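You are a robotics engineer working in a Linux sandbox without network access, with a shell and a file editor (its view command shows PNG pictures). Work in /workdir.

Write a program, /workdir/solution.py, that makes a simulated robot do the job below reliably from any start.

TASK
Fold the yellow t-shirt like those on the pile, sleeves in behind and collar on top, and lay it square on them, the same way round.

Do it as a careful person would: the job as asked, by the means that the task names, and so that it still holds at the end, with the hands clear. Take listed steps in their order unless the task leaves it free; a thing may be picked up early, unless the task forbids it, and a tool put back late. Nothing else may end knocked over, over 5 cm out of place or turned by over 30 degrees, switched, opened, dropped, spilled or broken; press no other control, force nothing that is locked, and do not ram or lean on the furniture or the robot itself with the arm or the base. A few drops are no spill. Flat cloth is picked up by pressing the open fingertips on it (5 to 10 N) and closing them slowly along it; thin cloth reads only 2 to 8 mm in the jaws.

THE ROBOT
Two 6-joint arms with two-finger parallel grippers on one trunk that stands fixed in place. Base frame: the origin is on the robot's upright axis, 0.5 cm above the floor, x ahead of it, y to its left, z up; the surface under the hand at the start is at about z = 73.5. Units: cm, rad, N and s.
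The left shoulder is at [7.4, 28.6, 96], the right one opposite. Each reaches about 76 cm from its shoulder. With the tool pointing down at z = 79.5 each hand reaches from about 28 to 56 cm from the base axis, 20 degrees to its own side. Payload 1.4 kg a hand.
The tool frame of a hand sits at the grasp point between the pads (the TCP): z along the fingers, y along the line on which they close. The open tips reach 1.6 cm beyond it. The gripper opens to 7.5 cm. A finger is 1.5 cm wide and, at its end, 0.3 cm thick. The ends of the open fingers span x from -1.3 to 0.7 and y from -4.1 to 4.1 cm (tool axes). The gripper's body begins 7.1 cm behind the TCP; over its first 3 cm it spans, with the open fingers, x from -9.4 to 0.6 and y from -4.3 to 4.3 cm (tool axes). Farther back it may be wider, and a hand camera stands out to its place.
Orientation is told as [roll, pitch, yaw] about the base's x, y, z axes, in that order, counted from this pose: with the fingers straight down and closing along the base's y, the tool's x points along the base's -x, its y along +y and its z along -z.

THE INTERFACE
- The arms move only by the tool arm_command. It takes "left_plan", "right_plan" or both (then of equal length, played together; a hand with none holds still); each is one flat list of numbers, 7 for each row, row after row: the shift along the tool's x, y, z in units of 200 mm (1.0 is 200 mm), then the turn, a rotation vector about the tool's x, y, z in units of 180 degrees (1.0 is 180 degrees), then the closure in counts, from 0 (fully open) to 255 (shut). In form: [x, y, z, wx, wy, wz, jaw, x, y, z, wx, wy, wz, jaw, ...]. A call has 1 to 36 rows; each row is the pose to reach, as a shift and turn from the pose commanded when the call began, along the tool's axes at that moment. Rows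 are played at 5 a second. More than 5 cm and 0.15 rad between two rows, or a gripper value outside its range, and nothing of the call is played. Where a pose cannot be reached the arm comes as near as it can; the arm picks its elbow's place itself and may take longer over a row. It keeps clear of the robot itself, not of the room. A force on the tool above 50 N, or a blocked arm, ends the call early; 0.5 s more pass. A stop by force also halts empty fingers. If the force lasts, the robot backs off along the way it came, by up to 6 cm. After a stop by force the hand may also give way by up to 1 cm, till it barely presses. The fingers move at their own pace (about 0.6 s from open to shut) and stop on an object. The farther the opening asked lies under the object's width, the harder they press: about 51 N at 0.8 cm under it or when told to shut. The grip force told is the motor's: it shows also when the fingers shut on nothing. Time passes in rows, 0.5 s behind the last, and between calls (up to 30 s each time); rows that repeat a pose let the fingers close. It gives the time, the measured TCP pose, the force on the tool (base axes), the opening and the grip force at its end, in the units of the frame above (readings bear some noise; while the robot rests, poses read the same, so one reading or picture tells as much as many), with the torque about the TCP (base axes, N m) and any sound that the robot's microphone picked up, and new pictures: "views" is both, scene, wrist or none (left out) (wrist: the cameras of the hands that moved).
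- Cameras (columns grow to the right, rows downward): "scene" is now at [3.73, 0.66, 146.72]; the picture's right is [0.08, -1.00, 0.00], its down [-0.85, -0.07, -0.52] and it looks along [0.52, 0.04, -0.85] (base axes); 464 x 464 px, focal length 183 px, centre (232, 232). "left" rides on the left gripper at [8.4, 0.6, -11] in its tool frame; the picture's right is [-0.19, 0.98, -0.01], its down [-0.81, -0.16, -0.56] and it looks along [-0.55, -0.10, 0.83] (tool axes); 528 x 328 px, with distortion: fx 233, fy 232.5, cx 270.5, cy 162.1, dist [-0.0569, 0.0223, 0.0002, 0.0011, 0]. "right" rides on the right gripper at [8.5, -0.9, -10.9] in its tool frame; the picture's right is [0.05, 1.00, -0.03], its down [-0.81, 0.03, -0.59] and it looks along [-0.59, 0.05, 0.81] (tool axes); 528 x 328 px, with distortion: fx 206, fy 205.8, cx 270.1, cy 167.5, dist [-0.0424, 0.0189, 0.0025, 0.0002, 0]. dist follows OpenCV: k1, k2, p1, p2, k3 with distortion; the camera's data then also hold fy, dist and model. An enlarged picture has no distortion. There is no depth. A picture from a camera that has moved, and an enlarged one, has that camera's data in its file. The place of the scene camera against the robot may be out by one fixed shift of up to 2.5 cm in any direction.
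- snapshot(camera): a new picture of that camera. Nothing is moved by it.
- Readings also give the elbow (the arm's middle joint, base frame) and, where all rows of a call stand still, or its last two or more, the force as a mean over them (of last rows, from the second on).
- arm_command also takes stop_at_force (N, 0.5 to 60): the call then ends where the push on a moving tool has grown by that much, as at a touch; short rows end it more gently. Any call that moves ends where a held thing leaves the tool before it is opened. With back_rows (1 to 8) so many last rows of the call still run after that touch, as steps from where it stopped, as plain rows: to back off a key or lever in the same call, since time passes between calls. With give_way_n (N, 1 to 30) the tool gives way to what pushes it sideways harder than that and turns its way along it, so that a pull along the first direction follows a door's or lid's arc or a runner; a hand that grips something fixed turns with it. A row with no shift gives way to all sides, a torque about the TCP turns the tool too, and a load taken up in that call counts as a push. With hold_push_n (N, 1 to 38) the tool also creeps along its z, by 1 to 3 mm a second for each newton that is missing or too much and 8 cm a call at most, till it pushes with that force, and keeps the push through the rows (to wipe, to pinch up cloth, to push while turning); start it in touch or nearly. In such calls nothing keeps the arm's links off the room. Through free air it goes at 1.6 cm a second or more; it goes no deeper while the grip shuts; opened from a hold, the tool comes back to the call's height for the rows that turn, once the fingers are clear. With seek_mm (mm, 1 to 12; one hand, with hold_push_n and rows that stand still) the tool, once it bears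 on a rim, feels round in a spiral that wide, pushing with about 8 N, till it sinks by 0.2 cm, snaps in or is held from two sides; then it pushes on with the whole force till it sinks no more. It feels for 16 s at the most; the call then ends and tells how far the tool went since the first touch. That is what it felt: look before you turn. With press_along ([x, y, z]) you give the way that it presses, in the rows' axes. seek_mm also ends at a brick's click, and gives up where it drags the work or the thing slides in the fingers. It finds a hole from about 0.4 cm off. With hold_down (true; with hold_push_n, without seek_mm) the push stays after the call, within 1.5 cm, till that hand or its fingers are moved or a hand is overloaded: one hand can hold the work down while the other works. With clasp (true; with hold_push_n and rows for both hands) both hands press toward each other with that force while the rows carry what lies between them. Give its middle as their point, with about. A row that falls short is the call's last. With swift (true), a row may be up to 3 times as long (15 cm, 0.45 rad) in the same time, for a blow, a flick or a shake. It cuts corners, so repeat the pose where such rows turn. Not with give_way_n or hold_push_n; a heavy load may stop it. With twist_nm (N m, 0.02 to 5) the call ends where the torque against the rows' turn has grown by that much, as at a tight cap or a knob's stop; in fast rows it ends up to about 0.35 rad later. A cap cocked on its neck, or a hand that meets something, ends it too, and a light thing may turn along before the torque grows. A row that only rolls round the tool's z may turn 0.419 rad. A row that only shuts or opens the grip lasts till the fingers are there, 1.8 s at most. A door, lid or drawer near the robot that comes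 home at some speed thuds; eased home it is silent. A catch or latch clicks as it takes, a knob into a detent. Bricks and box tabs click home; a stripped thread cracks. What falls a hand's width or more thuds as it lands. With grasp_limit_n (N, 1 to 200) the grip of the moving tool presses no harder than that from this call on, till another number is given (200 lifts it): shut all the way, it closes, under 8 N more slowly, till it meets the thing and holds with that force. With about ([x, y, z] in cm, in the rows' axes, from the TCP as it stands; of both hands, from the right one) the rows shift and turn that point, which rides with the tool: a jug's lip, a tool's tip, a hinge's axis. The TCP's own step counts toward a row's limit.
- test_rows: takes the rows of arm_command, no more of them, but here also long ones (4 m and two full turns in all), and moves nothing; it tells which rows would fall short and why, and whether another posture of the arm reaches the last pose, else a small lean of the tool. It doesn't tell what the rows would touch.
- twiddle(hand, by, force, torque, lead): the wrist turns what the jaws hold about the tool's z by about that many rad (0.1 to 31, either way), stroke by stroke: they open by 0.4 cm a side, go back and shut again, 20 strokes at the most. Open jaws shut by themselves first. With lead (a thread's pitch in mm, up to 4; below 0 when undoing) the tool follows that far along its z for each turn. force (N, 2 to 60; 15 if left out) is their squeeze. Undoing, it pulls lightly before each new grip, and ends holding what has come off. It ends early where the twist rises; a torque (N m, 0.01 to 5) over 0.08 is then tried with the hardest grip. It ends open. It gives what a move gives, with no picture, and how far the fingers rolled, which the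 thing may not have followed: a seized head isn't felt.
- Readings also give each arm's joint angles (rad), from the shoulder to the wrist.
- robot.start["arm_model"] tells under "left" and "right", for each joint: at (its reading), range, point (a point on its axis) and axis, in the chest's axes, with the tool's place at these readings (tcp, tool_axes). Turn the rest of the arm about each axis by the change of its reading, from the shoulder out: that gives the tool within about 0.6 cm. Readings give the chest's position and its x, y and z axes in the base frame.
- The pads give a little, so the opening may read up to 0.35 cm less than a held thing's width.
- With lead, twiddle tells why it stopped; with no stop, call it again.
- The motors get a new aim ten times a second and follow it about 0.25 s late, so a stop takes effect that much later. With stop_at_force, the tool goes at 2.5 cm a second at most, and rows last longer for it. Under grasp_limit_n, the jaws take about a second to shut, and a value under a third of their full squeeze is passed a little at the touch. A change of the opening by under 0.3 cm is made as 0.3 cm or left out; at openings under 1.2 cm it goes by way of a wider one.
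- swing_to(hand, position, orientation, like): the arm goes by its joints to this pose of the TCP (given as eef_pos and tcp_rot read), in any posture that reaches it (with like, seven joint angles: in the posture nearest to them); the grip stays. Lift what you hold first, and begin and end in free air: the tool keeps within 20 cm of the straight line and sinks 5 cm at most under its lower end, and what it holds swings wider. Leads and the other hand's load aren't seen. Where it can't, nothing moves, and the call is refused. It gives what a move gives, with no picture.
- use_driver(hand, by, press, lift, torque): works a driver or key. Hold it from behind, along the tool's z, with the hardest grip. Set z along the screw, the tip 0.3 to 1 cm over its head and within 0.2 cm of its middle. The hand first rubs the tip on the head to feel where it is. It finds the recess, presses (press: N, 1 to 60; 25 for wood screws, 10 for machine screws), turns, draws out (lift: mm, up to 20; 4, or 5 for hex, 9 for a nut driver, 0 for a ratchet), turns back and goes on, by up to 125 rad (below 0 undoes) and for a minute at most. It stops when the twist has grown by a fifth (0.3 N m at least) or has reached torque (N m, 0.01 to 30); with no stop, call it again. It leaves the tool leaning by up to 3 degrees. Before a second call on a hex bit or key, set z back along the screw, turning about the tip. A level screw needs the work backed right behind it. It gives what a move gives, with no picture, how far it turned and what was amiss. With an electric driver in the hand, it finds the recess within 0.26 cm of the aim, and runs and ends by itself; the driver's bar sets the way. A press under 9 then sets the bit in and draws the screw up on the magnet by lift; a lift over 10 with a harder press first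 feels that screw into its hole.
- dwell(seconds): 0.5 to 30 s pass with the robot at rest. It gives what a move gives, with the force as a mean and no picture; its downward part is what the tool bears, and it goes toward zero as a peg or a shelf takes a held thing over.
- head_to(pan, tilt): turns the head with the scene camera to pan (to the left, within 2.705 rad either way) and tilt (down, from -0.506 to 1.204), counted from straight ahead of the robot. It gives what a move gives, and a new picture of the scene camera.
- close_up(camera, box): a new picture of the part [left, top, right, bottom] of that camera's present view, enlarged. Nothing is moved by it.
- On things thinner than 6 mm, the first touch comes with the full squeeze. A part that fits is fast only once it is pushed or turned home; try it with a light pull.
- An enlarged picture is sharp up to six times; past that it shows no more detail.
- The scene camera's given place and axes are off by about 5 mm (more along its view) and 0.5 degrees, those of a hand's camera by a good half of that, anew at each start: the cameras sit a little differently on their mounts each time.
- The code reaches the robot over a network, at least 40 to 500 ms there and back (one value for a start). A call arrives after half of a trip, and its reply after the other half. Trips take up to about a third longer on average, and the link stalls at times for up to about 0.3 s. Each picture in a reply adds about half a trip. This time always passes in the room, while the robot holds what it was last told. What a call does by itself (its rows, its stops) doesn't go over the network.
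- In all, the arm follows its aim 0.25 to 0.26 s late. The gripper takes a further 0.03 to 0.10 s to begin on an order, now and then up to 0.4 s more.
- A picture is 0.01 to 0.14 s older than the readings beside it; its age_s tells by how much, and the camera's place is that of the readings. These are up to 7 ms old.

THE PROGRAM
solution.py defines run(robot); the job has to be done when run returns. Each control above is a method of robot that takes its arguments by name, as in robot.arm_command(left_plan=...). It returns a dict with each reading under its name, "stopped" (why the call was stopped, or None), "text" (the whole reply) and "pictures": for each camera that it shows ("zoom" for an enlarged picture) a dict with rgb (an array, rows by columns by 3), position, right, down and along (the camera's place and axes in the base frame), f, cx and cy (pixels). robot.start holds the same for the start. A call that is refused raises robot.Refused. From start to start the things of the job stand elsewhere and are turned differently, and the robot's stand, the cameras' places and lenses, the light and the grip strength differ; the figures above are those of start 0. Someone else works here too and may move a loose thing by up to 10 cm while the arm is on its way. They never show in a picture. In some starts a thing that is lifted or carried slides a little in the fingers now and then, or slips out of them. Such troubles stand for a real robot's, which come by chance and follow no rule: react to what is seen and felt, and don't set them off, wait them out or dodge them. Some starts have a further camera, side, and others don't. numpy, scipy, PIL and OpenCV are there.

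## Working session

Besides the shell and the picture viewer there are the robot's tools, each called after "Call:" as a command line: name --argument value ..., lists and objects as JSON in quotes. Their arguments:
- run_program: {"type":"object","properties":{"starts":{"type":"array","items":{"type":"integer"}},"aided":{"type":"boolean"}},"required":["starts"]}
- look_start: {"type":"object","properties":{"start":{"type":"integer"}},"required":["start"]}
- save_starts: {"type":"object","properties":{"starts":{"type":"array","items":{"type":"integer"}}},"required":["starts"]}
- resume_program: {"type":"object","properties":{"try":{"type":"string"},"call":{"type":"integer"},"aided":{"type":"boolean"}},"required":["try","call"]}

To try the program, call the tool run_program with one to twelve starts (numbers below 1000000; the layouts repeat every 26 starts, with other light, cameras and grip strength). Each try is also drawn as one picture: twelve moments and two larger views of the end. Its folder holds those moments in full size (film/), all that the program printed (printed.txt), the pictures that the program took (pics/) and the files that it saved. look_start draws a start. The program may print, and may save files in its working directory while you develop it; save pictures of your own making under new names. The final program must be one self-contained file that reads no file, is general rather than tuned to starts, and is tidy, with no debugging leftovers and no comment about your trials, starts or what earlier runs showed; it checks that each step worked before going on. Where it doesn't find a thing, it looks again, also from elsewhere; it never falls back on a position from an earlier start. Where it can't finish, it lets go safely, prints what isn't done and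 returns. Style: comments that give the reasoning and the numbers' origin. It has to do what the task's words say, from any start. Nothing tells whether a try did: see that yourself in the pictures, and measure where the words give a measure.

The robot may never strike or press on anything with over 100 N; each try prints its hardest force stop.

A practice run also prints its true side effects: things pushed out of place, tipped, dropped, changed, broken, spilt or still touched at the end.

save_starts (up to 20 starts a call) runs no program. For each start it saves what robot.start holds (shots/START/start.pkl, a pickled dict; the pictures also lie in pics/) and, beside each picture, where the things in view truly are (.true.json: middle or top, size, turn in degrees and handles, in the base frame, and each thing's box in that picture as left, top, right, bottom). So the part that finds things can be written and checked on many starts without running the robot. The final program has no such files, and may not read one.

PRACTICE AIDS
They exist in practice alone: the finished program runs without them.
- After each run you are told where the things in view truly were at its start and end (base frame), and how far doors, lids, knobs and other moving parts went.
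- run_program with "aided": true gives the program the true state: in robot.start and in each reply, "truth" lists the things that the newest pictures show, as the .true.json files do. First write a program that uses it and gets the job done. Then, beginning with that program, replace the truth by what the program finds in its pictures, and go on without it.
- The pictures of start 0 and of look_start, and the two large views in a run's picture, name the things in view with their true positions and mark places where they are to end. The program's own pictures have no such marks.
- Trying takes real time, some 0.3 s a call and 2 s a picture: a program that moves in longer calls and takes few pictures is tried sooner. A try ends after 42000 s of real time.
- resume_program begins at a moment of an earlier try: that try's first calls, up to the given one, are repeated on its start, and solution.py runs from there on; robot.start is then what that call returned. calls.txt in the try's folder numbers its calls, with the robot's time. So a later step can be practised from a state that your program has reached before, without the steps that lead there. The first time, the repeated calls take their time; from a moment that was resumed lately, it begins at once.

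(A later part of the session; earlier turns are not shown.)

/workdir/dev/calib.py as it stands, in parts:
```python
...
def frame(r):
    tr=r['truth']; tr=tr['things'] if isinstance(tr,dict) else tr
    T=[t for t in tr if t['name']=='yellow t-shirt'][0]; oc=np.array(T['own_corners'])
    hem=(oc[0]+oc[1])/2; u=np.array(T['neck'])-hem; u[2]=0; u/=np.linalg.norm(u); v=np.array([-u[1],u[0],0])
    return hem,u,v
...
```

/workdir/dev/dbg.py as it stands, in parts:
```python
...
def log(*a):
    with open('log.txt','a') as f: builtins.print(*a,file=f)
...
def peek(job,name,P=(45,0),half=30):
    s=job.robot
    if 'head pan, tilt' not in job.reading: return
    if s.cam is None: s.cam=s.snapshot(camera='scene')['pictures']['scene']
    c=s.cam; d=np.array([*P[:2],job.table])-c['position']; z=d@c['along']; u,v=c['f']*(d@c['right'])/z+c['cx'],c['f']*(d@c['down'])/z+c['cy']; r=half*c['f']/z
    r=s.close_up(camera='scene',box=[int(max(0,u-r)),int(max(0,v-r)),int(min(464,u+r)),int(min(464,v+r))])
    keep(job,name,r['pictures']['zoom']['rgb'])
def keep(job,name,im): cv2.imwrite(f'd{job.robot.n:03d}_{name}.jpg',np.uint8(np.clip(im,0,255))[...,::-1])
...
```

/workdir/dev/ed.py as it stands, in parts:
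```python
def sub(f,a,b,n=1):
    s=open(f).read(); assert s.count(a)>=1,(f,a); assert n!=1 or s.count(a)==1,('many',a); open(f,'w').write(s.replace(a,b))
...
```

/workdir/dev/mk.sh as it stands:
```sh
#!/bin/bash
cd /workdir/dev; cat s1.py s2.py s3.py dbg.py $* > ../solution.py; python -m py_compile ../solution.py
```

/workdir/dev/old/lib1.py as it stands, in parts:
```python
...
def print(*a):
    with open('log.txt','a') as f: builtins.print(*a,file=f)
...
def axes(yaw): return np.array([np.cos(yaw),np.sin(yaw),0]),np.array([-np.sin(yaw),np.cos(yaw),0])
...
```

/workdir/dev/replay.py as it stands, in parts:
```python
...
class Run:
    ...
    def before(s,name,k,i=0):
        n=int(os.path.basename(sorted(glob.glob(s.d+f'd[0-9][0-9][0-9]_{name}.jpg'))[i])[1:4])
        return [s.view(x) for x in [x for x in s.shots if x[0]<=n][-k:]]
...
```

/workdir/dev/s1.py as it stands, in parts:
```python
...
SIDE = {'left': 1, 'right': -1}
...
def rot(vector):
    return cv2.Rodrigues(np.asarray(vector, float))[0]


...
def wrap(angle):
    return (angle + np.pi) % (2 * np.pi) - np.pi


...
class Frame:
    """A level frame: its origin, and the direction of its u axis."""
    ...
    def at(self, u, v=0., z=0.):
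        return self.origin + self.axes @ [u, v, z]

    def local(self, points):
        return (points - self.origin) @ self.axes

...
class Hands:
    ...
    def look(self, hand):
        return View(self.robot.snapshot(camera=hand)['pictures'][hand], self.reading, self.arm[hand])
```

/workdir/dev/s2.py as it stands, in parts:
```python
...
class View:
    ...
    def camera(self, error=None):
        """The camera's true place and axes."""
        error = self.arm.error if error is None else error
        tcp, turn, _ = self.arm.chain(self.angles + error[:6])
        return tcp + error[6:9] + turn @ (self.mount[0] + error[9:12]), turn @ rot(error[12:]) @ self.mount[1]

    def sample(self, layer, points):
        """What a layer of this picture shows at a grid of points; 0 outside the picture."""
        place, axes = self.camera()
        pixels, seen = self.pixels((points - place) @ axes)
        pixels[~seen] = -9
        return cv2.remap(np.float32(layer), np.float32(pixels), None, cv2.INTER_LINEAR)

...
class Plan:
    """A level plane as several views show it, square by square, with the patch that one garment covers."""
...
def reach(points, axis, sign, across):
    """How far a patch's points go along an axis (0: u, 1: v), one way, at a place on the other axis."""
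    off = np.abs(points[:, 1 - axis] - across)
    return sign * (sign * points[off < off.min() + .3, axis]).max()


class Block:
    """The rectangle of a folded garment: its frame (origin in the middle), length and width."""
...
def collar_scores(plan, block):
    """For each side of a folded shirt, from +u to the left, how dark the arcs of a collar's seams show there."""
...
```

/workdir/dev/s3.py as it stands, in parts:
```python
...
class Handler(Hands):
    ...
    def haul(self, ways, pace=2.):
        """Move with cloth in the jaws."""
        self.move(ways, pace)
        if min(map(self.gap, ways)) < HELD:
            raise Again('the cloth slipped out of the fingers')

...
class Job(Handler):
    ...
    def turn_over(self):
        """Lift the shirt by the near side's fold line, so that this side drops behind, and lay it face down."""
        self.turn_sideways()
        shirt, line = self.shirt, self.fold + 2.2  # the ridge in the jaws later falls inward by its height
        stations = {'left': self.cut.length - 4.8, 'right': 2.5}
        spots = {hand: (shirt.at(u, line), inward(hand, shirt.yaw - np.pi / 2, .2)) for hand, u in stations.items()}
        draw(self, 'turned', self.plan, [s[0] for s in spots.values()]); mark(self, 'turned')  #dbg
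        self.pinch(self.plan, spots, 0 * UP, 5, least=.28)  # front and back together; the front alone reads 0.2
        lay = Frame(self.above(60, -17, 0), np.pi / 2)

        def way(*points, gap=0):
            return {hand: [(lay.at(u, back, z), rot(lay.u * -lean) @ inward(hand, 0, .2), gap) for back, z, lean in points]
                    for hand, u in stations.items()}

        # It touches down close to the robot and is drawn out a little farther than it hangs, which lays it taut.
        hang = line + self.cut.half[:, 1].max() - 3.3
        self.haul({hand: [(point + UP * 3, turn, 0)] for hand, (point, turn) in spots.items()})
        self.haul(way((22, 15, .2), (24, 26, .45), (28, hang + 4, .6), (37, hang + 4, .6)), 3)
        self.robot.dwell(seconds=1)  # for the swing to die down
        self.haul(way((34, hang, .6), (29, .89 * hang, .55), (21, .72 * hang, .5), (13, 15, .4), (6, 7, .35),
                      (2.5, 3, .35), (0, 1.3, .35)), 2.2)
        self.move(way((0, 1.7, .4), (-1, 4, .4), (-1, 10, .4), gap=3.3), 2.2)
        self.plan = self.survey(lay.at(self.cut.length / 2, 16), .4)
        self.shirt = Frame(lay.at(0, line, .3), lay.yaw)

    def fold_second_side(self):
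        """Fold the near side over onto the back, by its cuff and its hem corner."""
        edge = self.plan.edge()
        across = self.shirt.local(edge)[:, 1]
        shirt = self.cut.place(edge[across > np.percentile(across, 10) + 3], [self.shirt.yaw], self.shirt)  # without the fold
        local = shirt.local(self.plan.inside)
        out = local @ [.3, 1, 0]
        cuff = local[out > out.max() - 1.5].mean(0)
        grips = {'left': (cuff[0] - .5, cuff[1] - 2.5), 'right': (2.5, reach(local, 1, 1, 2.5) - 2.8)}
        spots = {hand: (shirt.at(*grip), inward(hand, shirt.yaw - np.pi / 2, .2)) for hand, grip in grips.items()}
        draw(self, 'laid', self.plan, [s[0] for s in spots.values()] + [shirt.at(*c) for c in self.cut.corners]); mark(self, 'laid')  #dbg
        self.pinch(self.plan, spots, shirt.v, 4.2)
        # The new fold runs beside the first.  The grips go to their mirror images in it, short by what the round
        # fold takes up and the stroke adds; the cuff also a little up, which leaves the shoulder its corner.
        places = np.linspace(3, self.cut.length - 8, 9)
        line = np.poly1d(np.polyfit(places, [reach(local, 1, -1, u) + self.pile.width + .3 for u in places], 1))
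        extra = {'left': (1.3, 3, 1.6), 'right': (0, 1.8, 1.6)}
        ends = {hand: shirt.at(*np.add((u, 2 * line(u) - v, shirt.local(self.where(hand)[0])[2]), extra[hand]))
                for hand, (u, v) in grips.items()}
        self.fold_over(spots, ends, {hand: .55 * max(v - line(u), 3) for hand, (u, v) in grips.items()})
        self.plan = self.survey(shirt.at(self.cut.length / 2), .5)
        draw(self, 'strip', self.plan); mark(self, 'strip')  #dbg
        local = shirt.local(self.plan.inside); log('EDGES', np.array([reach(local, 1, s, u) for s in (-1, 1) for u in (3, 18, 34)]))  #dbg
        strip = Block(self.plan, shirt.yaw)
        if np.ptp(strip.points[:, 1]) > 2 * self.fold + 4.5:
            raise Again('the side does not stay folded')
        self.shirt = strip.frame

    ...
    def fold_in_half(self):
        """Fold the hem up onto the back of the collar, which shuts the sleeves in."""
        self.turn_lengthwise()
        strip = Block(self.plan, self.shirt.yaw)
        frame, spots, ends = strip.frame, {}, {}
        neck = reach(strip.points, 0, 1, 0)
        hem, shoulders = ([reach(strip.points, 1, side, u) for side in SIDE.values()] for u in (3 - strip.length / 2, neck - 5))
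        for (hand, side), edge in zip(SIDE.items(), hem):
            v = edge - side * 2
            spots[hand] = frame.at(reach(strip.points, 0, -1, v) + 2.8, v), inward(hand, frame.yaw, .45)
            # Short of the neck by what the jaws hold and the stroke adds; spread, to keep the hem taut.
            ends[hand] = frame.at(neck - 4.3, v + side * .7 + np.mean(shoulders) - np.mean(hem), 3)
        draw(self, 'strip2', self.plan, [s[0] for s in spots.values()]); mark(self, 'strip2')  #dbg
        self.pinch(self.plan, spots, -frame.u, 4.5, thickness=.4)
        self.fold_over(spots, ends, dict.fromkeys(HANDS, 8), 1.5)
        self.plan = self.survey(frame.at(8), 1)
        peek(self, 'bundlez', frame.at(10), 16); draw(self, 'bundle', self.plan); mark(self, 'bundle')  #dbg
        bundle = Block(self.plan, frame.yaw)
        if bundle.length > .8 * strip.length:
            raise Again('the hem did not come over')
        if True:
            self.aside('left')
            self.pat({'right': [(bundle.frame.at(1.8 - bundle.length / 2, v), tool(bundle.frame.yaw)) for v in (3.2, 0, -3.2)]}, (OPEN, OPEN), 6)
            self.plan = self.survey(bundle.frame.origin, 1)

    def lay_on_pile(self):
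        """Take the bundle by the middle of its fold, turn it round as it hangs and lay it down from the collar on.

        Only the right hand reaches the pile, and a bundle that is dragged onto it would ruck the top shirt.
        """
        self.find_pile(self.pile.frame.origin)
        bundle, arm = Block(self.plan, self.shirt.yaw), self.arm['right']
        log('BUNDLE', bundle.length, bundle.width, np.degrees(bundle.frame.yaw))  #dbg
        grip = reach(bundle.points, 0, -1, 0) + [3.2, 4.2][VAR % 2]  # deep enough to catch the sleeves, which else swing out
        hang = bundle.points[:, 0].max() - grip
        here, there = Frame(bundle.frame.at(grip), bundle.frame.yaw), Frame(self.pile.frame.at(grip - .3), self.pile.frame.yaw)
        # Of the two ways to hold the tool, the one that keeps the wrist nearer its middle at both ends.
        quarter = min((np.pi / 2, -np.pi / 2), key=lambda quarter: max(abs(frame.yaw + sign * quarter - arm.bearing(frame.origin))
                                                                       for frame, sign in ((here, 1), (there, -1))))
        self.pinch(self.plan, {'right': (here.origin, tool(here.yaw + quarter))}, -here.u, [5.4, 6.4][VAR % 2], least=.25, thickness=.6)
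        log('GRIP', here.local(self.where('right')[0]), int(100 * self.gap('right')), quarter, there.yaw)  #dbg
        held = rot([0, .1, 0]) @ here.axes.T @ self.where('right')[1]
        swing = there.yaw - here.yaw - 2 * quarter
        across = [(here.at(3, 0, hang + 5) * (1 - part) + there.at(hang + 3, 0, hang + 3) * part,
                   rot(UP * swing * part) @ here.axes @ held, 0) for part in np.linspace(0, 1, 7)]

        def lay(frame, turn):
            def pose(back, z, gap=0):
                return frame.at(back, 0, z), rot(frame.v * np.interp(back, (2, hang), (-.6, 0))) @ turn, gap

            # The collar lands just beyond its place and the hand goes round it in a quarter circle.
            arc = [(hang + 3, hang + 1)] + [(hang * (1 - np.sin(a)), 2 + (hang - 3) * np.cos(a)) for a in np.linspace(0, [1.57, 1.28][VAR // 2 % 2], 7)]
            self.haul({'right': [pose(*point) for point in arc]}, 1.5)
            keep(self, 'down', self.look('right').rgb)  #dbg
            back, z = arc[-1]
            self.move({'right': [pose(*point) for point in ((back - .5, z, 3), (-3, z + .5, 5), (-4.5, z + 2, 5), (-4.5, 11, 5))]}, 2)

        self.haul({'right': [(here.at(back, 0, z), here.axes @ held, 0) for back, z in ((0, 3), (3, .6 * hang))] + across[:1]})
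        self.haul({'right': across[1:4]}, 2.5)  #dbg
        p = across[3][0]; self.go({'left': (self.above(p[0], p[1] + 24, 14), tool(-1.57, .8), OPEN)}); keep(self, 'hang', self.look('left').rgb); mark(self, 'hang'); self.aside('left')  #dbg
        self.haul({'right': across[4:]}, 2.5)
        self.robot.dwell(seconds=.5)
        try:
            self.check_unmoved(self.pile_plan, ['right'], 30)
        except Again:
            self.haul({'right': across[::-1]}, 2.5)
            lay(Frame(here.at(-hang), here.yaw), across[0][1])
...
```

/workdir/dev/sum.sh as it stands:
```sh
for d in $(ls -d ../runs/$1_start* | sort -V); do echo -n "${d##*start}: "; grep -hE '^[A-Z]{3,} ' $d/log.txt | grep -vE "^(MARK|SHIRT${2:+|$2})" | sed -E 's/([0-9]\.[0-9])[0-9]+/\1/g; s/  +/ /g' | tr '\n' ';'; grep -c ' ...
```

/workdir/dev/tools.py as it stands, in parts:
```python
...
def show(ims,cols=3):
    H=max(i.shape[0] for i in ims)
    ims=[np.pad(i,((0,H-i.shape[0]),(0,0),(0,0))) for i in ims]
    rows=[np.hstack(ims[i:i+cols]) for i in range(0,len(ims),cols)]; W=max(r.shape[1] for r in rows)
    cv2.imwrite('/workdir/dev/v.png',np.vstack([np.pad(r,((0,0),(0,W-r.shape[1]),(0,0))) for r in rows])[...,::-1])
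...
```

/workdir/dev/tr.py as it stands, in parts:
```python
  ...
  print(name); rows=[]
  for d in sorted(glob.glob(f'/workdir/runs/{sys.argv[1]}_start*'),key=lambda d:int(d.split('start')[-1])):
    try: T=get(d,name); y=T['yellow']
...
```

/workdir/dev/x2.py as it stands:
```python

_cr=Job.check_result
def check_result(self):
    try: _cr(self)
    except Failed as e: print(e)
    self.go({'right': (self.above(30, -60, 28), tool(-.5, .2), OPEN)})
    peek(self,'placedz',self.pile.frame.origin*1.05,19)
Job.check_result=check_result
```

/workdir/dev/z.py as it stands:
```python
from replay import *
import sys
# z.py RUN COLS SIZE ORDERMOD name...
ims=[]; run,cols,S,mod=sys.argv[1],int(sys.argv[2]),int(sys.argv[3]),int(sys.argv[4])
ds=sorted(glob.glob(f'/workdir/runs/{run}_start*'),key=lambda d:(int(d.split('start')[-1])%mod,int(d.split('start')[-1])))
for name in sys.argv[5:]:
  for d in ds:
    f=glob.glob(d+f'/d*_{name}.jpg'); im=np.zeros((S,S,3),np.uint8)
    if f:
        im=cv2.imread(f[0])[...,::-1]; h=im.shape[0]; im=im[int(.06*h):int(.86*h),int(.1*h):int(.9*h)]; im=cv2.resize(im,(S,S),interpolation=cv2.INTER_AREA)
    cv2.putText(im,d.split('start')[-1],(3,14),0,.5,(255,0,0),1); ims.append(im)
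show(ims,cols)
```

View /workdir/dev/v.png

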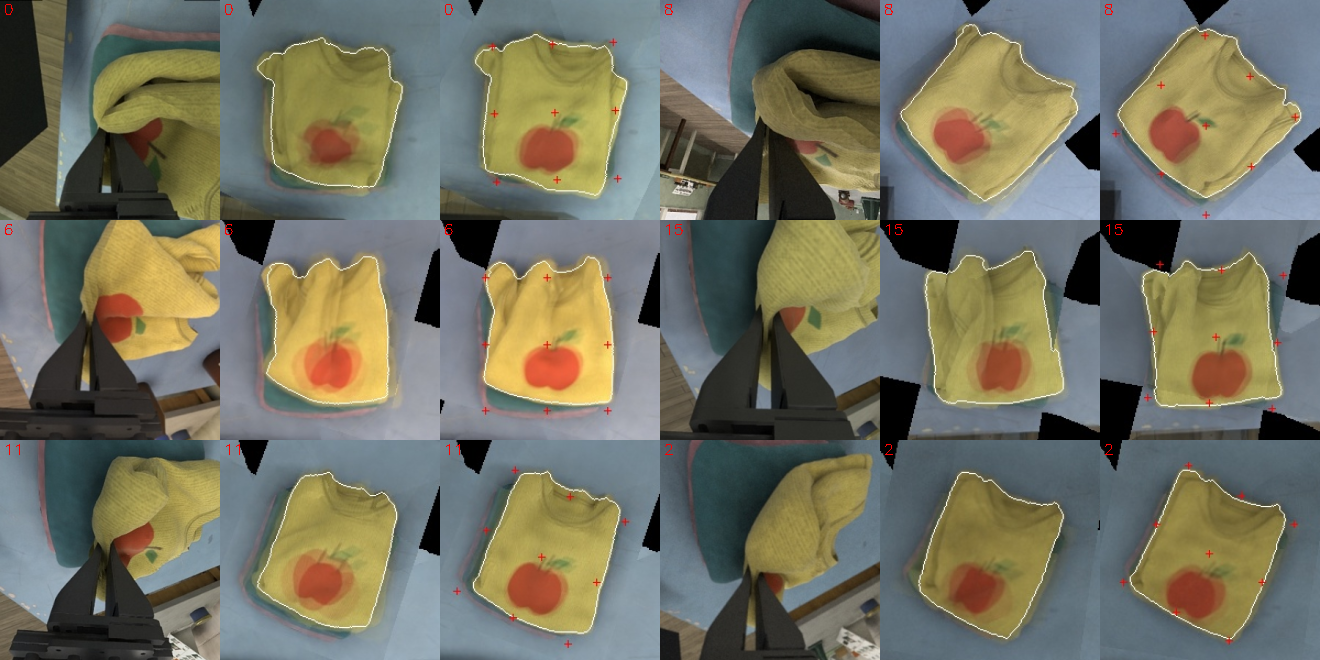

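```bash
cd /workdir/dev; cat > fin.py <<'E'
# fin.py RUN[,RUN] [name] [MOD]: final shirts in the pile's frame (collar up), with measures
from replay import *
import sys
name=sys.argv[2] if len(sys.argv)>2 else 'placed'; mod=int(sys.argv[3]) if len(sys.argv)>3 else 1
ims=[]
for run in sys.argv[1].split(','):
  for d in sorted(glob.glob(f'/workdir/runs/{run}_start*'),key=lambda d:(int(d.split('start')[-1])%mod,int(d.split('start')[-1]))):
    s=d.split('start')[-1]
    try:
        r=Run(d.split('/')[-1]); line=[l for l in open(d+'/log.txt') if l.startswith('PILE')][-1]; c=np.array(line.split('[')[1].split(']')[0].split(),float)
        plan=Plan(r.before('pile',3,-1),c,22,'pile')
        b=min((Block(plan,a) for a in(0,.8)),key=lambda b:np.ptp(b.points[:,:2],axis=0).prod()); P=Block(plan,wrap(b.frame.yaw+collar_scores(plan,b).argmax()*np.pi/2)); F=P.frame
        views=r.before(name,3,-1); plan=Plan(views,F.at(0,0,1.5),22); B=Block(plan,F.yaw)
    except Exception as e: print(s,repr(e)); ims.append(np.zeros((216,216,3),np.uint8)); continue
    out=(np.abs(B.points[:,:2]).max(0)-[B.length/2,B.width/2]); L=F.local(plan.inside)[:,:2]
    over=np.r_[-L.min(0),L.max(0)]-np.tile([P.length/2,P.width/2],2)
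    print(s.rjust(3),'size %+.1f %+.1f'%(B.length-P.length,B.width-P.width),'off %+.1f %+.1f'%tuple(F.local(B.frame.origin)[:2]),'yaw %+3.0f'%np.degrees(wrap(B.frame.yaw-F.yaw)),'stick %.1f %.1f'%tuple(out),'fill %.2f'%(plan.area/np.ptp(B.points[:,:2],axis=0).prod()),'over %+.1f %+.1f %+.1f %+.1f'%tuple(over))
    t=np.arange(13.5,-13.5,-.125); G=F.at(0,0,1.8)+np.dstack([*np.meshgrid(t,t,indexing='ij'),np.zeros((len(t),)*2)])@F.axes.T
    num=0; den=1e-9
    for v in views:
        w=(v.sample(v.clear,G)>.99)/np.linalg.norm(G-v.camera()[0],axis=2)**24*35.**24; num=num+v.sample(v.rgb,G)*w[...,None]; den=den+w
    im=num/den[...,None]; im=np.uint8(np.clip(im*200/np.percentile(im[...,1],90),0,255)).copy()
    q=lambda u,v:(int(round((13.5-v)*8)),int(round((13.5-u)*8)))
    cv2.rectangle(im,q(P.length/2+.4,P.width/2+.4),q(-P.length/2-.4,-P.width/2-.4),(255,255,255),1); cv2.putText(im,s,(3,14),0,.5,(255,0,0),1); ims.append(im)
show(ims,6)
E
python fin.py 023,025
```

```text
0 IndexError('list index out of range')
  1 size +0.1 -0.4 off -0.4 -0.4 yaw  -4 stick 0.9 0.1 fill 0.91 over +1.3 +0.7 +0.9 -0.1
  2 size -0.2 -0.6 off +0.5 -0.2 yaw  -0 stick 0.8 0.3 fill 0.89 over -0.2 +0.2 +1.1 -0.6
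  3 size -0.1 -1.3 off +0.9 +0.3 yaw +14 stick 1.1 0.7 fill 0.79 over -0.9 -0.0 +1.4 +1.0
  5 size +0.1 -1.2 off -0.7 -1.2 yaw -11 stick 0.7 0.7 fill 0.88 over +1.5 +1.2 +0.5 +0.3
  6 size +0.5 -0.2 off -0.3 -0.3 yaw  -9 stick 0.9 0.3 fill 0.91 over +1.0 +1.5 +1.2 +0.3
  8 size -0.1 +0.1 off +0.1 +0.1 yaw  -8 stick 0.9 0.4 fill 0.86 over +1.2 +1.1 +1.3 +0.5
9 IndexError('list index out of range')
 11 size +1.3 +0.1 off +0.4 -1.4 yaw  -6 stick 0.5 0.3 fill 0.91 over +0.8 +1.7 +1.7 -0.3
 12 size -0.2 +0.5 off -1.7 -1.2 yaw  -6 stick 1.2 0.1 fill 0.89 over +2.2 +2.0 -0.2 -0.5
 14 size +1.2 -1.2 off +1.6 -1.8 yaw  -5 stick 0.2 0.4 fill 0.90 over -1.1 +2.0 +2.9 -1.9
 15 size +1.0 +0.2 off -1.4 -0.4 yaw  +3 stick 2.3 0.8 fill 0.73 over +2.3 +1.0 +1.2 +0.1
  0 size +1.6 +1.2 off -0.5 +0.7 yaw  -5 stick 0.9 1.7 fill 0.77 over +2.2 +1.7 +1.4 +2.2
  1 size +1.2 -0.4 off +0.6 +0.3 yaw  +4 stick 0.9 0.8 fill 0.88 over -0.0 -0.1 +2.6 +0.8
  2 size +0.6 +0.2 off -0.4 -0.2 yaw  +6 stick 0.9 0.4 fill 0.89 over +0.6 +0.7 +1.3 +0.6
  3 size +1.2 -0.3 off +1.4 +0.2 yaw  +3 stick 0.7 0.4 fill 0.85 over -0.5 +0.4 +2.8 +0.3
  5 size +1.0 -1.6 off +0.3 -0.2 yaw  +4 stick 0.5 0.2 fill 0.92 over +0.4 -0.0 +1.7 -0.4
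  6 size +0.8 +0.2 off +1.5 -0.5 yaw  +2 stick 0.8 0.7 fill 0.84 over -1.0 +0.9 +2.9 +0.1
  8 size +0.8 +2.6 off +1.2 +0.9 yaw  -2 stick 0.8 0.5 fill 0.88 over -0.5 +0.7 +2.6 +2.5
  9 size +1.5 +1.5 off +0.1 -0.1 yaw  +4 stick 1.1 0.7 fill 0.84 over +0.6 +1.1 +1.6 +1.8
 11 size +1.1 -0.4 off +0.7 -0.9 yaw  +7 stick 0.9 0.6 fill 0.86 over +0.0 +1.9 +1.9 -0.8
 12 size +0.7 -1.1 off -1.1 +0.4 yaw  +4 stick 0.7 0.5 fill 0.88 over +1.6 +0.1 +0.3 +0.2
 14 size +1.5 -1.1 off +0.6 +0.2 yaw  +9 stick 0.9 0.5 fill 0.86 over +0.3 -0.1 +2.0 +1.0
 15 size +0.6 -0.3 off +0.2 +0.5 yaw +12 stick 1.2 0.5 fill 0.89 over +0.9 +1.2 +2.7 +2.2
```

View /workdir/dev/v.png

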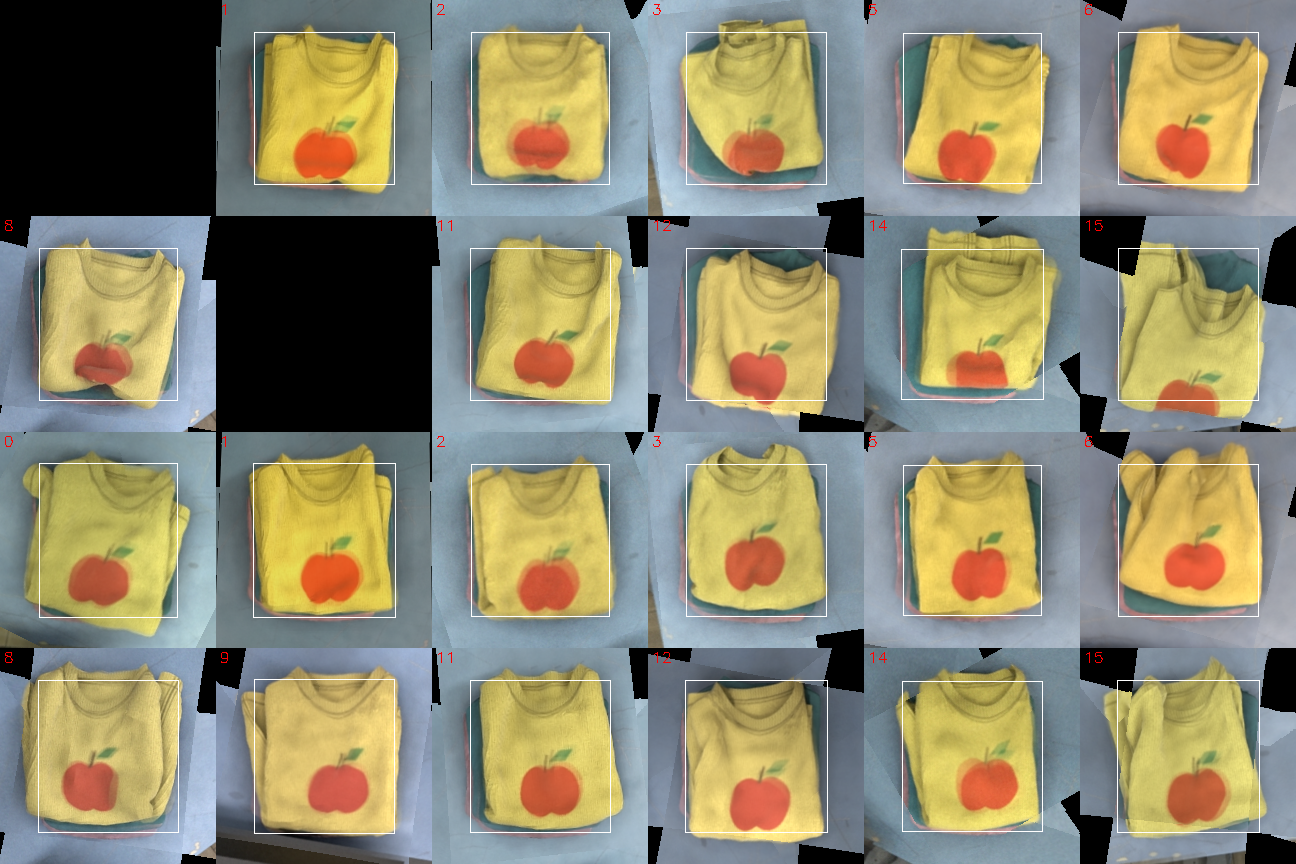

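```bash
cd /workdir/dev; python - <<'E'
import glob,numpy as np
np.set_printoptions(precision=1,suppress=True)
W=[]
for d in sorted(glob.glob('../runs/02[45]_start*')):
    for l in open(d+'/log.txt'):
        if l.startswith('EDGES'):
            e=np.array(l.split('[')[1].split(']')[0].split(),float); W.append(np.r_[e,e[3:]-e[:3]]); print(d[8:],W[-1]); break
print(np.median(W,0),np.std(W,0))
E
cat ed.py
```

```text
024_start0 [-7.4 -7.8 -7.5  9.3  8.6  8.3 16.7 16.4 15.8]
024_start1 [-7.3 -7.6 -7.2  9.1  9.2  9.1 16.4 16.8 16.3]
024_start12 [-7.7 -7.8 -7.9  8.7  9.3  9.5 16.4 17.1 17.4]
024_start14 [-8.1 -6.9 -6.5  9.1 10.   9.9 17.2 16.9 16.4]
024_start15 [-7.1 -7.5 -7.4  9.5  9.4  9.2 16.6 16.9 16.6]
024_start2 [-7.8 -7.5 -6.4  7.7  8.5  8.6 15.5 16.  15. ]
024_start3 [-7.1 -7.4 -7.8  9.7  9.3  9.2 16.8 16.7 17. ]
024_start5 [-7.7 -7.1 -6.3  8.5  9.6  9.9 16.2 16.7 16.2]
024_start6 [-7.9 -7.9 -7.3  9.5  9.5 10.  17.4 17.4 17.3]
024_start9 [-8.2 -8.1 -8.3  9.1  9.1  9.2 17.3 17.2 17.5]
025_start0 [-6.9 -7.  -6.6  8.7  8.5  8.1 15.6 15.5 14.7]
025_start1 [-7.5 -7.1 -6.8  8.3  9.   9.1 15.8 16.1 15.9]
025_start11 [-8.  -7.3 -6.7  6.7  9.   9.5 14.7 16.3 16.2]
025_start12 [-7.2 -7.3 -6.9  9.9  9.2  8.8 17.1 16.5 15.7]
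025_start14 [-7.7 -7.1 -6.2  7.1  7.3  7.7 14.8 14.4 13.9]
025_start15 [-7.5 -7.  -6.6  8.7  9.   8.9 16.2 16.  15.5]
025_start2 [-8.4 -7.6 -6.3  8.2  8.9  9.1 16.6 16.5 15.4]
025_start3 [-7.  -7.  -6.8 10.   9.5  9.7 17.  16.5 16.5]
025_start5 [-7.3 -6.5 -5.6  8.1  8.1  9.  15.4 14.6 14.6]
025_start6 [-8.6 -7.6 -6.8  7.9  9.3  9.7 16.5 16.9 16.5]
025_start8 [-6.7 -6.4 -5.9  9.9  9.9  9.7 16.6 16.3 15.6]
025_start9 [-8.1 -7.6 -7.8  8.6  8.6  8.8 16.7 16.2 16.6]
[-7.6 -7.3 -6.8  8.7  9.1  9.1 16.6 16.5 16.2] [0.5 0.4 0.7 0.9 0.6 0.6 0.7 0.7 0.9]
def sub(f,a,b,n=1):
    s=open(f).read(); assert s.count(a)>=1,(f,a); assert n!=1 or s.count(a)==1,('many',a); open(f,'w').write(s.replace(a,b))
def between(f,a,b,new):
    s=open(f).read(); i=s.index(a); j=s.index(b,i) if b else len(s); open(f,'w').write(s[:i]+new+s[j:])
```

```bash
cd /workdir/dev; python - <<'E'
from ed import *
f='s3.py'
sub(f,"""        shirt, line = self.shirt, self.fold + 2.2  # the ridge in the jaws later falls inward by its height
        stations = {'left': self.cut.length - 4.8, 'right': 2.5}
        spots = {hand: (shirt.at(u, line), inward""","""        shirt, line = self.shirt, self.fold + 2.9  # the ridge in the jaws later falls inward by its height
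        stations = {'left': self.cut.length - 5.1, 'right': 2.5}
        spots = {hand: (shirt.at(u, line + .8 * SIDE[hand]), inward""")
sub(f,"reach(local, 1, -1, u) + self.pile.width + .3 for u in places","reach(local, 1, -1, u) + self.pile.width + .08 * (u - 17) for u in places")
sub(f,"neck - 4.3,","neck - 4.5,")
sub(f,"+ [3.2, 4.2][VAR % 2]  #","+ 3.8  #")
sub(f,"[5.4, 6.4][VAR % 2]","6")
sub(f,"[1.57, 1.28][VAR // 2 % 2]","1.3")
sub(f,"self.pile.frame.at(grip - .3)","self.pile.frame.at(grip - .7)")
sub(f,"across = [(here.at(3, 0, hang + 5) *","""peel = Frame(here.at(28 - here.origin[0]), here.yaw)
        across = [(peel.at(hang, -4, hang + 4) *""")
sub(f,"""        self.haul({'right': [(here.at(back, 0, z), here.axes @ held, 0) for back, z in ((0, 3), (3, .6 * hang))] + across[:1]})
""","""        low = [5.5, 8][VAR % 2]
        self.haul({'right': [(here.at(-2, 0, 1), here.axes @ held, 0)] + [
            (peel.at(far, 0, z), rot(here.v * lean) @ here.axes @ held, 0) for far, z, lean in (
                (0, 1, 0), (2, 4, .3), (7, low, .6), (hang + 4, low + 1, .6))]})
        keep(self, 'peeled', self.look('right').rgb); peek(self, 'peelz', peel.at(16), 20)  #dbg
        self.haul({'right': [(peel.at(hang + 3, -2, hang - 2), rot(here.v * .4) @ here.axes @ held, 0)] + across[:1]})
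""")
E
./mk.sh x2.py
```

```text
(no output)
```

Call:
run_program --starts '[0,1,2,3,5,6,8,9,11,12,14,15]' --aided true

```text
start 0: the program ran to its end; ended at 370 s after 200 calls; force stops 0; side effects: none; picture: runs/026_start0/film.png
truly, at the start (base frame, cm): yellow t-shirt middle [49.4, -4.1, 73.7], its own corners (two of the hem, then the upper outer ends) [[29.2, 11.4, 73.6], [28.6, -18.7, 73.7], [59.1, -27.3, 73.8], [60.0, 18.7, 73.8]], the middle of its top edge [67.4, -4.4, 73.6], 100% lying open; folded teal t-shirt middle [29.6, -41.2, 76.4]; folded pink t-shirt middle [29.0, -40.7, 74.4]
truly, at the end (base frame, cm): yellow t-shirt middle [29.2, -40.7, 77.7], its own corners (two of the hem, then the upper outer ends) [[36.9, -30.6, 75.3], [34.3, -43.0, 77.4], [31.6, -34.8, 77.2], [35.6, -44.7, 78.1]], the middle of its top edge [40.0, -45.7, 77.3], 32% lying open; folded teal t-shirt middle [29.5, -41.3, 75.9]; folded pink t-shirt middle [29.0, -40.7, 74.2]; table bell middle [50.6, -66.4, 78.4], turned 57.0 degrees

start 1: the program ran to its end; ended at 405 s after 200 calls; force stops 0; side effects: none; picture: runs/026_start1/film.png
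truly, at the start (base frame, cm): yellow t-shirt middle [45.6, -3.5, 73.3], its own corners (two of the hem, then the upper outer ends) [[27.1, 13.9, 73.3], [23.5, -16.0, 73.3], [52.9, -27.6, 73.4], [58.4, 18.1, 73.4]], the middle of its top edge [63.5, -5.7, 73.3], 100% lying open; folded teal t-shirt middle [36.0, -47.8, 76.0]; folded pink t-shirt middle [35.7, -47.0, 74.0]
truly, at the end (base frame, cm): yellow t-shirt middle [34.7, -47.1, 77.5], its own corners (two of the hem, then the upper outer ends) [[46.1, -45.2, 77.9], [40.5, -54.7, 77.5], [37.6, -42.4, 77.3], [37.3, -51.7, 78.0]], the middle of its top edge [42.6, -52.7, 77.1], 28% lying open; folded teal t-shirt middle [35.8, -47.8, 75.6]; folded pink t-shirt middle [35.6, -47.0, 73.9]

start 2: the program ran to its end; ended at 335 s after 200 calls; force stops 0; side effects: none; picture: runs/026_start2/film.png
truly, at the start (base frame, cm): yellow t-shirt middle [47.0, -2.8, 74.0], its own corners (two of the hem, then the upper outer ends) [[29.4, 15.5, 73.9], [24.3, -14.2, 74.0], [53.1, -27.2, 74.0], [60.8, 18.2, 74.0]], the middle of its top edge [64.8, -5.8, 73.9], 100% lying open; folded teal t-shirt middle [36.2, -37.6, 76.7]; folded pink t-shirt middle [36.0, -36.8, 74.7]
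truly, at the end (base frame, cm): yellow t-shirt middle [35.9, -37.8, 78.3], its own corners (two of the hem, then the upper outer ends) [[46.5, -35.7, 78.2], [42.7, -41.9, 78.0], [38.3, -31.7, 78.3], [38.9, -42.2, 79.4]], the middle of its top edge [45.5, -42.6, 77.6], 27% lying open; folded teal t-shirt middle [36.1, -37.7, 76.3]; folded pink t-shirt middle [35.9, -36.8, 74.6]

start 3: the program ran to its end; ended at 308 s after 200 calls; force stops 0; side effects: none; picture: runs/026_start3/film.png
truly, at the start (base frame, cm): yellow t-shirt middle [46.9, 0.1, 74.3], its own corners (two of the hem, then the upper outer ends) [[25.7, 14.1, 74.2], [27.3, -16.0, 74.3], [58.2, -22.3, 74.4], [55.8, 23.6, 74.4]], the middle of its top edge [64.9, 1.1, 74.2], 100% lying open; table bell middle [30.4, 43.4, 79.0], turned 31.0 degrees; folded teal t-shirt middle [33.7, -35.5, 77.0]; folded pink t-shirt middle [33.0, -36.0, 75.0]
truly, at the end (base frame, cm): yellow t-shirt middle [34.3, -35.0, 78.4], its own corners (two of the hem, then the upper outer ends) [[30.2, -24.3, 78.8], [42.2, -27.8, 78.6], [33.5, -34.0, 78.7], [36.7, -30.5, 78.6]], the middle of its top edge [36.7, -27.1, 77.8], 26% lying open; folded teal t-shirt middle [33.6, -35.5, 76.5]; folded pink t-shirt middle [32.9, -36.0, 74.9]; table bell middle [30.4, 43.4, 79.0], turned 31.0 degrees

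start 5: the program ran to its end; ended at 388 s after 200 calls; force stops 0; side effects: none; picture: runs/026_start5/film.png
truly, at the start (base frame, cm): yellow t-shirt middle [43.2, 2.6, 74.0], its own corners (two of the hem, then the upper outer ends) [[24.4, 19.8, 74.0], [21.2, -10.1, 74.0], [50.7, -21.4, 74.1], [55.7, 24.4, 74.1]], the middle of its top edge [61.1, 0.6, 74.0], 100% lying open; folded teal t-shirt middle [33.1, -34.7, 76.7]; folded pink t-shirt middle [32.5, -34.2, 74.7]; table bell middle [32.7, 43.9, 78.7], turned -160.0 degrees
truly, at the end (base frame, cm): yellow t-shirt middle [33.7, -35.2, 78.0], its own corners (two of the hem, then the upper outer ends) [[41.8, -26.7, 78.6], [40.6, -37.1, 77.4], [37.2, -34.0, 78.2], [36.7, -37.8, 79.0]], the middle of its top edge [42.3, -32.6, 77.7], 28% lying open; folded teal t-shirt middle [33.1, -34.8, 76.2]; folded pink t-shirt middle [32.5, -34.2, 74.6]; table bell middle [32.7, 43.9, 78.7], turned -160.0 degrees; tin pail middle [60.4, -60.2, 81.3], turned -78.0 degrees

start 6: the program ran to its end; ended at 303 s after 200 calls; force stops 0; side effects: none; picture: runs/026_start6/film.png
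truly, at the start (base frame, cm): yellow t-shirt middle [40.0, 2.7, 75.0], its own corners (two of the hem, then the upper outer ends) [[17.9, 15.2, 75.0], [21.5, -14.7, 75.0], [52.8, -19.0, 75.1], [47.3, 26.7, 75.1]], the middle of its top edge [57.9, 4.8, 74.9], 100% lying open; folded teal t-shirt middle [33.0, -38.6, 77.7]; folded pink t-shirt middle [32.4, -38.1, 75.7]
truly, at the end (base frame, cm): yellow t-shirt middle [33.2, -38.9, 78.9], its own corners (two of the hem, then the upper outer ends) [[42.2, -31.7, 78.5], [42.9, -43.5, 79.2], [33.4, -34.9, 78.3], [37.8, -40.9, 79.8]], the middle of its top edge [42.4, -39.1, 78.5], 28% lying open; folded teal t-shirt middle [33.0, -38.7, 77.1]; folded pink t-shirt middle [32.4, -38.1, 75.5]; bluing bottle middle [43.7, -66.0, 81.8], turned 72.0 degrees; canning jar middle [62.7, -57.1, 81.1], turned -168.0 degrees; starch packet middle [68.4, 51.8, 83.8], turned -70.0 degrees

start 8: the program ran to its end; ended at 386 s after 200 calls; force stops 0; side effects: none; picture: runs/026_start8/film.png
truly, at the start (base frame, cm): yellow t-shirt middle [42.4, -10.3, 73.5], its own corners (two of the hem, then the upper outer ends) [[21.3, 3.9, 73.5], [22.7, -26.2, 73.5], [53.6, -32.8, 73.6], [51.5, 13.2, 73.6]], the middle of its top edge [60.4, -9.5, 73.5], 100% lying open; folded teal t-shirt middle [24.2, -54.4, 76.2]; folded pink t-shirt middle [24.1, -53.6, 74.3]
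truly, at the end (base frame, cm): yellow t-shirt middle [24.8, -53.2, 77.7], its own corners (two of the hem, then the upper outer ends) [[36.6, -52.2, 76.4], [26.8, -60.7, 77.4], [29.9, -52.9, 76.9], [28.0, -57.5, 78.0]], the middle of its top edge [33.6, -59.8, 77.2], 32% lying open; folded teal t-shirt middle [24.5, -53.9, 75.8]; folded pink t-shirt middle [24.3, -53.3, 74.1]
the shirt lies on the pile, but is out by 2.1 cm in size and 2.9 cm at an edge

start 9: the program ran to its end; ended at 382 s after 200 calls; force stops 0; side effects: none; picture: runs/026_start9/film.png
truly, at the start (base frame, cm): yellow t-shirt middle [45.2, 1.1, 73.8], its own corners (two of the hem, then the upper outer ends) [[31.0, 22.2, 73.8], [20.8, -6.1, 73.8], [46.9, -24.0, 73.9], [62.5, 19.3, 73.9]], the middle of its top edge [62.2, -5.0, 73.8], 100% lying open; folded teal t-shirt middle [27.6, -31.0, 76.5]; folded pink t-shirt middle [26.9, -30.6, 74.6]
truly, at the end (base frame, cm): yellow t-shirt middle [29.6, -32.6, 77.8], its own corners (two of the hem, then the upper outer ends) [[33.5, -21.8, 77.1], [34.9, -33.8, 76.7], [31.4, -27.1, 77.7], [36.3, -32.5, 78.1]], the middle of its top edge [38.5, -31.6, 74.8], 30% lying open; folded teal t-shirt middle [27.6, -31.4, 76.0]; folded pink t-shirt middle [26.8, -30.6, 74.4]; table bell middle [27.0, -59.7, 78.5], turned -37.0 degrees

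start 11: the program ran to its end; ended at 343 s after 200 calls; force stops 0; side effects: none; picture: runs/026_start11/film.png
truly, at the start (base frame, cm): yellow t-shirt middle [44.3, 5.1, 74.2], its own corners (two of the hem, then the upper outer ends) [[21.2, 15.7, 74.2], [27.3, -13.8, 74.3], [58.9, -15.4, 74.3], [49.6, 29.7, 74.3]], the middle of its top edge [62.0, 8.7, 74.2], 100% lying open; folded teal t-shirt middle [34.4, -43.3, 76.9]; folded pink t-shirt middle [34.0, -42.5, 75.0]; detergent jug middle [50.8, 54.3, 86.0], turned -97.0 degrees
truly, at the end (base frame, cm): yellow t-shirt middle [32.7, -43.6, 78.2], its own corners (two of the hem, then the upper outer ends) [[43.7, -43.2, 78.9], [40.1, -50.0, 78.0], [33.1, -41.2, 77.3], [34.3, -48.2, 79.0]], the middle of its top edge [40.8, -48.9, 79.3], 27% lying open; folded teal t-shirt middle [34.3, -43.2, 76.4]; folded pink t-shirt middle [34.0, -42.5, 74.8]; detergent jug middle [50.8, 54.3, 86.0], turned -97.0 degrees

start 12: the program ran to its end; ended at 321 s after 200 calls; force stops 0; side effects: none; picture: runs/026_start12/film.png
truly, at the start (base frame, cm): yellow t-shirt middle [44.1, -6.3, 74.3], its own corners (two of the hem, then the upper outer ends) [[26.1, 11.7, 74.2], [21.6, -18.1, 74.3], [50.6, -30.6, 74.3], [57.6, 15.0, 74.3]], the middle of its top edge [61.9, -9.0, 74.2], 100% lying open; folded teal t-shirt middle [33.4, -44.9, 76.9]; folded pink t-shirt middle [32.7, -45.3, 75.0]; descaler canister middle [47.1, 37.6, 80.0], turned 19.0 degrees
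truly, at the end (base frame, cm): yellow t-shirt middle [33.1, -44.9, 78.1], its own corners (two of the hem, then the upper outer ends) [[29.8, -34.5, 78.0], [38.0, -37.8, 78.0], [28.8, -43.2, 77.7], [37.8, -41.3, 79.0]], the middle of its top edge [39.2, -36.1, 77.5], 28% lying open; descaler canister middle [47.1, 37.6, 80.0], turned 19.0 degrees; folded teal t-shirt middle [33.4, -45.0, 76.4]; folded pink t-shirt middle [32.6, -45.3, 74.8]

start 14: the program ran to its end; ended at 332 s after 200 calls; force stops 0; side effects: none; picture: runs/026_start14/film.png
truly, at the start (base frame, cm): yellow t-shirt middle [43.0, -7.6, 74.1], its own corners (two of the hem, then the upper outer ends) [[23.9, 9.1, 74.0], [21.4, -20.9, 74.1], [51.2, -31.3, 74.1], [55.0, 14.5, 74.1]], the middle of its top edge [61.0, -9.1, 74.0], 100% lying open; folded teal t-shirt middle [31.4, -48.7, 76.7]; folded pink t-shirt middle [30.6, -48.5, 74.8]; detergent jug middle [43.7, 39.9, 85.8], turned 159.0 degrees
truly, at the end (base frame, cm): yellow t-shirt middle [30.7, -49.6, 78.0], its own corners (two of the hem, then the upper outer ends) [[35.5, -39.5, 78.4], [39.6, -49.0, 78.0], [29.9, -44.3, 78.0], [33.8, -52.0, 78.4]], the middle of its top edge [39.0, -45.2, 77.9], 28% lying open; detergent jug middle [43.7, 39.9, 85.8], turned 159.0 degrees; folded teal t-shirt middle [31.4, -48.9, 76.2]; folded pink t-shirt middle [30.6, -48.6, 74.6]; table bell middle [64.2, -51.3, 78.7], turned 75.0 degrees

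start 15: the program ran to its end; ended at 390 s after 200 calls; force stops 0; side effects: none; picture: runs/026_start15/film.png
truly, at the start (base frame, cm): yellow t-shirt middle [48.7, -4.6, 74.1], its own corners (two of the hem, then the upper outer ends) [[25.8, 6.3, 74.1], [31.5, -23.3, 74.1], [63.1, -25.2, 74.2], [54.2, 20.0, 74.2]], the middle of its top edge [66.4, -1.1, 74.0], 100% lying open; folded teal t-shirt middle [37.0, -36.8, 76.8]; folded pink t-shirt middle [36.4, -36.2, 74.8]
truly, at the end (base frame, cm): yellow t-shirt middle [37.5, -37.1, 78.3], its own corners (two of the hem, then the upper outer ends) [[46.8, -32.5, 77.7], [44.4, -41.2, 77.7], [37.4, -32.8, 78.0], [43.2, -40.7, 79.1]], the middle of its top edge [47.5, -40.3, 76.5], 28% lying open; folded teal t-shirt middle [36.9, -36.9, 76.4]; folded pink t-shirt middle [36.4, -36.2, 74.7]; table bell middle [67.9, -45.3, 78.8], turned 81.0 degrees
```

```bash
cd /workdir/dev; ./sum.sh 026 'PILE|PLACED|WIDTH'; python fin.py 026 placed 2; cp v.png a.png; python z.py 026 6 216 2 peelz; cp v.png b.png; cat > hang.py <<'E'
from replay import *
import sys
ims=[]; mod=int(sys.argv[2])
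for d in sorted(glob.glob(f'/workdir/runs/{sys.argv[1]}_start*'),key=lambda d:(int(d.split('start')[-1])%mod,int(d.split('start')[-1]))):
    f=glob.glob(d+'/d*_hang.jpg'); im=cv2.imread(f[0])[...,::-1][50:266,170:386][::-1,::-1].copy() if f else np.zeros((216,216,3),np.uint8)
    im=np.uint8(np.clip(im*1.6,0,255)); cv2.putText(im,d.split('start')[-1],(3,14),0,.5,(255,0,0),1); ims.append(im)
show(ims,6)
E
cat > stack.py <<'E'
import sys,cv2,numpy as np
ims=[cv2.imread(f) for f in sys.argv[1:]]; w=max(i.shape[1] for i in ims)
cv2.imwrite('v.png',np.vstack([np.pad(i,((0,0),(0,w-i.shape[1]),(0,0))) for i in ims]))
E
python hang.py 026 2; python stack.py b.png v.png a.png
```

```text
0: EDGES [-6.7 -7.9 -8.7 7.4 7.2 7.1];BUNDLE 17.5 16.2 11.4;GRIP [-0.8 -0.1 0.7] 66 1.5 0.0;0
1: EDGES [-7. -7.4 -7.8 8.4 8.6 8.6];BUNDLE 19.5 17.2 0.3;GRIP [-1.6 -0.2 -0.6] 83 1.5 -0.4;0
2: EDGES [-8. -7.7 -7.6 7.2 8.1 8.4];BUNDLE 18.2 16.5 -1.4;GRIP [-1.6 -0.4 -0.7] 86 1.5 -0.5;0
3: EDGES [-6.9 -6.9 -7.4 8.5 9.9 9.8];BUNDLE 18.5 17.3 -3.4;GRIP [-1.6 -0.3 -0.5] 77 1.5 1.3;0
5: EDGES [-8.6 -7.4 -6.2 7.2 9.1 10.5];BUNDLE 18.2 17.0 3.9;GRIP [-1.9 -0. -0. ] 78 1.5 0.0;0
6: EDGES [-7.2 -7.6 -8.2 7.7 9.1 9.6];BUNDLE 18.5 17.7 -0.3;GRIP [-1.4 -0.2 -0.2] 42 1.5 -0.0;0
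8: EDGES [-6.5 -7.1 -7.3 8. 8.8 9.2];BUNDLE 18.6 17.4 -0.4;GRIP [-1.4 -0. -0.6] 57 1.5 -0.7;0
9: EDGES [-7.4 -7.5 -8. 7.9 8.6 9.3];BUNDLE 18.1 17.5 0.1;GRIP [-1.6 -0.2 -0.9] 35 1.5 0.1;0
11: EDGES [-7. -7.4 -8.1 7.7 8.8 9.4];BUNDLE 19.2 17.4 -1.4;GRIP [-1.4 -0.3 -0.2] 89 1.5 -0.4;0
12: EDGES [-7.3 -7.7 -7.7 7.5 8.8 9.1];BUNDLE 19.1 17.1 -1.5;GRIP [-1.4 -0.2 0.1] 78 1.5 1.1;0
14: EDGES [-7.8 -7.6 -8. 8.4 9. 9.1];BUNDLE 18.5 17.2 -2.9;GRIP [-1.3 -0.1 -0.6] 41 1.5 0.4;0
15: EDGES [-6.9 -7.4 -7.6 8.3 8.8 8.8];BUNDLE 18.7 17.0 -1.6;GRIP [-1.3 0.4 -0.4] 80 1.5 -0.0;0
  0 size +1.9 +1.3 off +0.7 +1.0 yaw -11 stick 0.4 2.0 fill 0.84 over +1.0 +1.2 +2.6 +3.1
  2 size +0.7 -0.7 off +0.8 +0.1 yaw +13 stick 0.9 0.2 fill 0.89 over +0.0 +1.0 +3.0 +1.2
  6 size +0.3 +1.1 off +0.8 -0.1 yaw  +7 stick 0.7 0.2 fill 0.90 over -0.5 +1.0 +2.3 +1.5
  8 size +2.1 +2.0 off +0.8 +1.9 yaw  +7 stick 0.5 0.5 fill 0.89 over +0.7 -0.7 +2.7 +4.0
 12 size +0.5 +0.6 off +0.7 +0.3 yaw  +2 stick 0.8 0.5 fill 0.88 over -0.2 +0.0 +1.6 +1.3
 14 size +1.0 +0.3 off +0.3 -0.5 yaw  +2 stick 0.9 0.5 fill 0.88 over +0.3 +0.9 +1.9 -0.1
  1 size +0.6 -0.3 off -0.8 +0.6 yaw  +6 stick 1.0 0.9 fill 0.85 over +1.1 -0.1 +0.6 +2.1
  3 size +0.7 +0.7 off +0.9 -0.3 yaw  -0 stick 0.6 0.3 fill 0.86 over -0.2 +0.7 +1.9 +0.4
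  5 size +0.5 +0.9 off +1.2 -0.1 yaw  +9 stick 0.7 0.1 fill 0.91 over -0.2 +1.6 +2.8 +0.8
  9 size +0.5 +1.8 off +1.9 -1.3 yaw +14 stick 0.6 1.0 fill 0.81 over -1.2 +2.5 +2.2 +1.2
 11 size +0.4 +0.3 off -0.4 -0.9 yaw  +3 stick 0.7 0.3 fill 0.91 over +0.7 +1.3 +0.7 -0.2
 15 size +0.9 +0.5 off +0.7 -0.0 yaw  +4 stick 1.4 0.5 fill 0.87 over -0.1 +0.4 +2.4 +1.1
```

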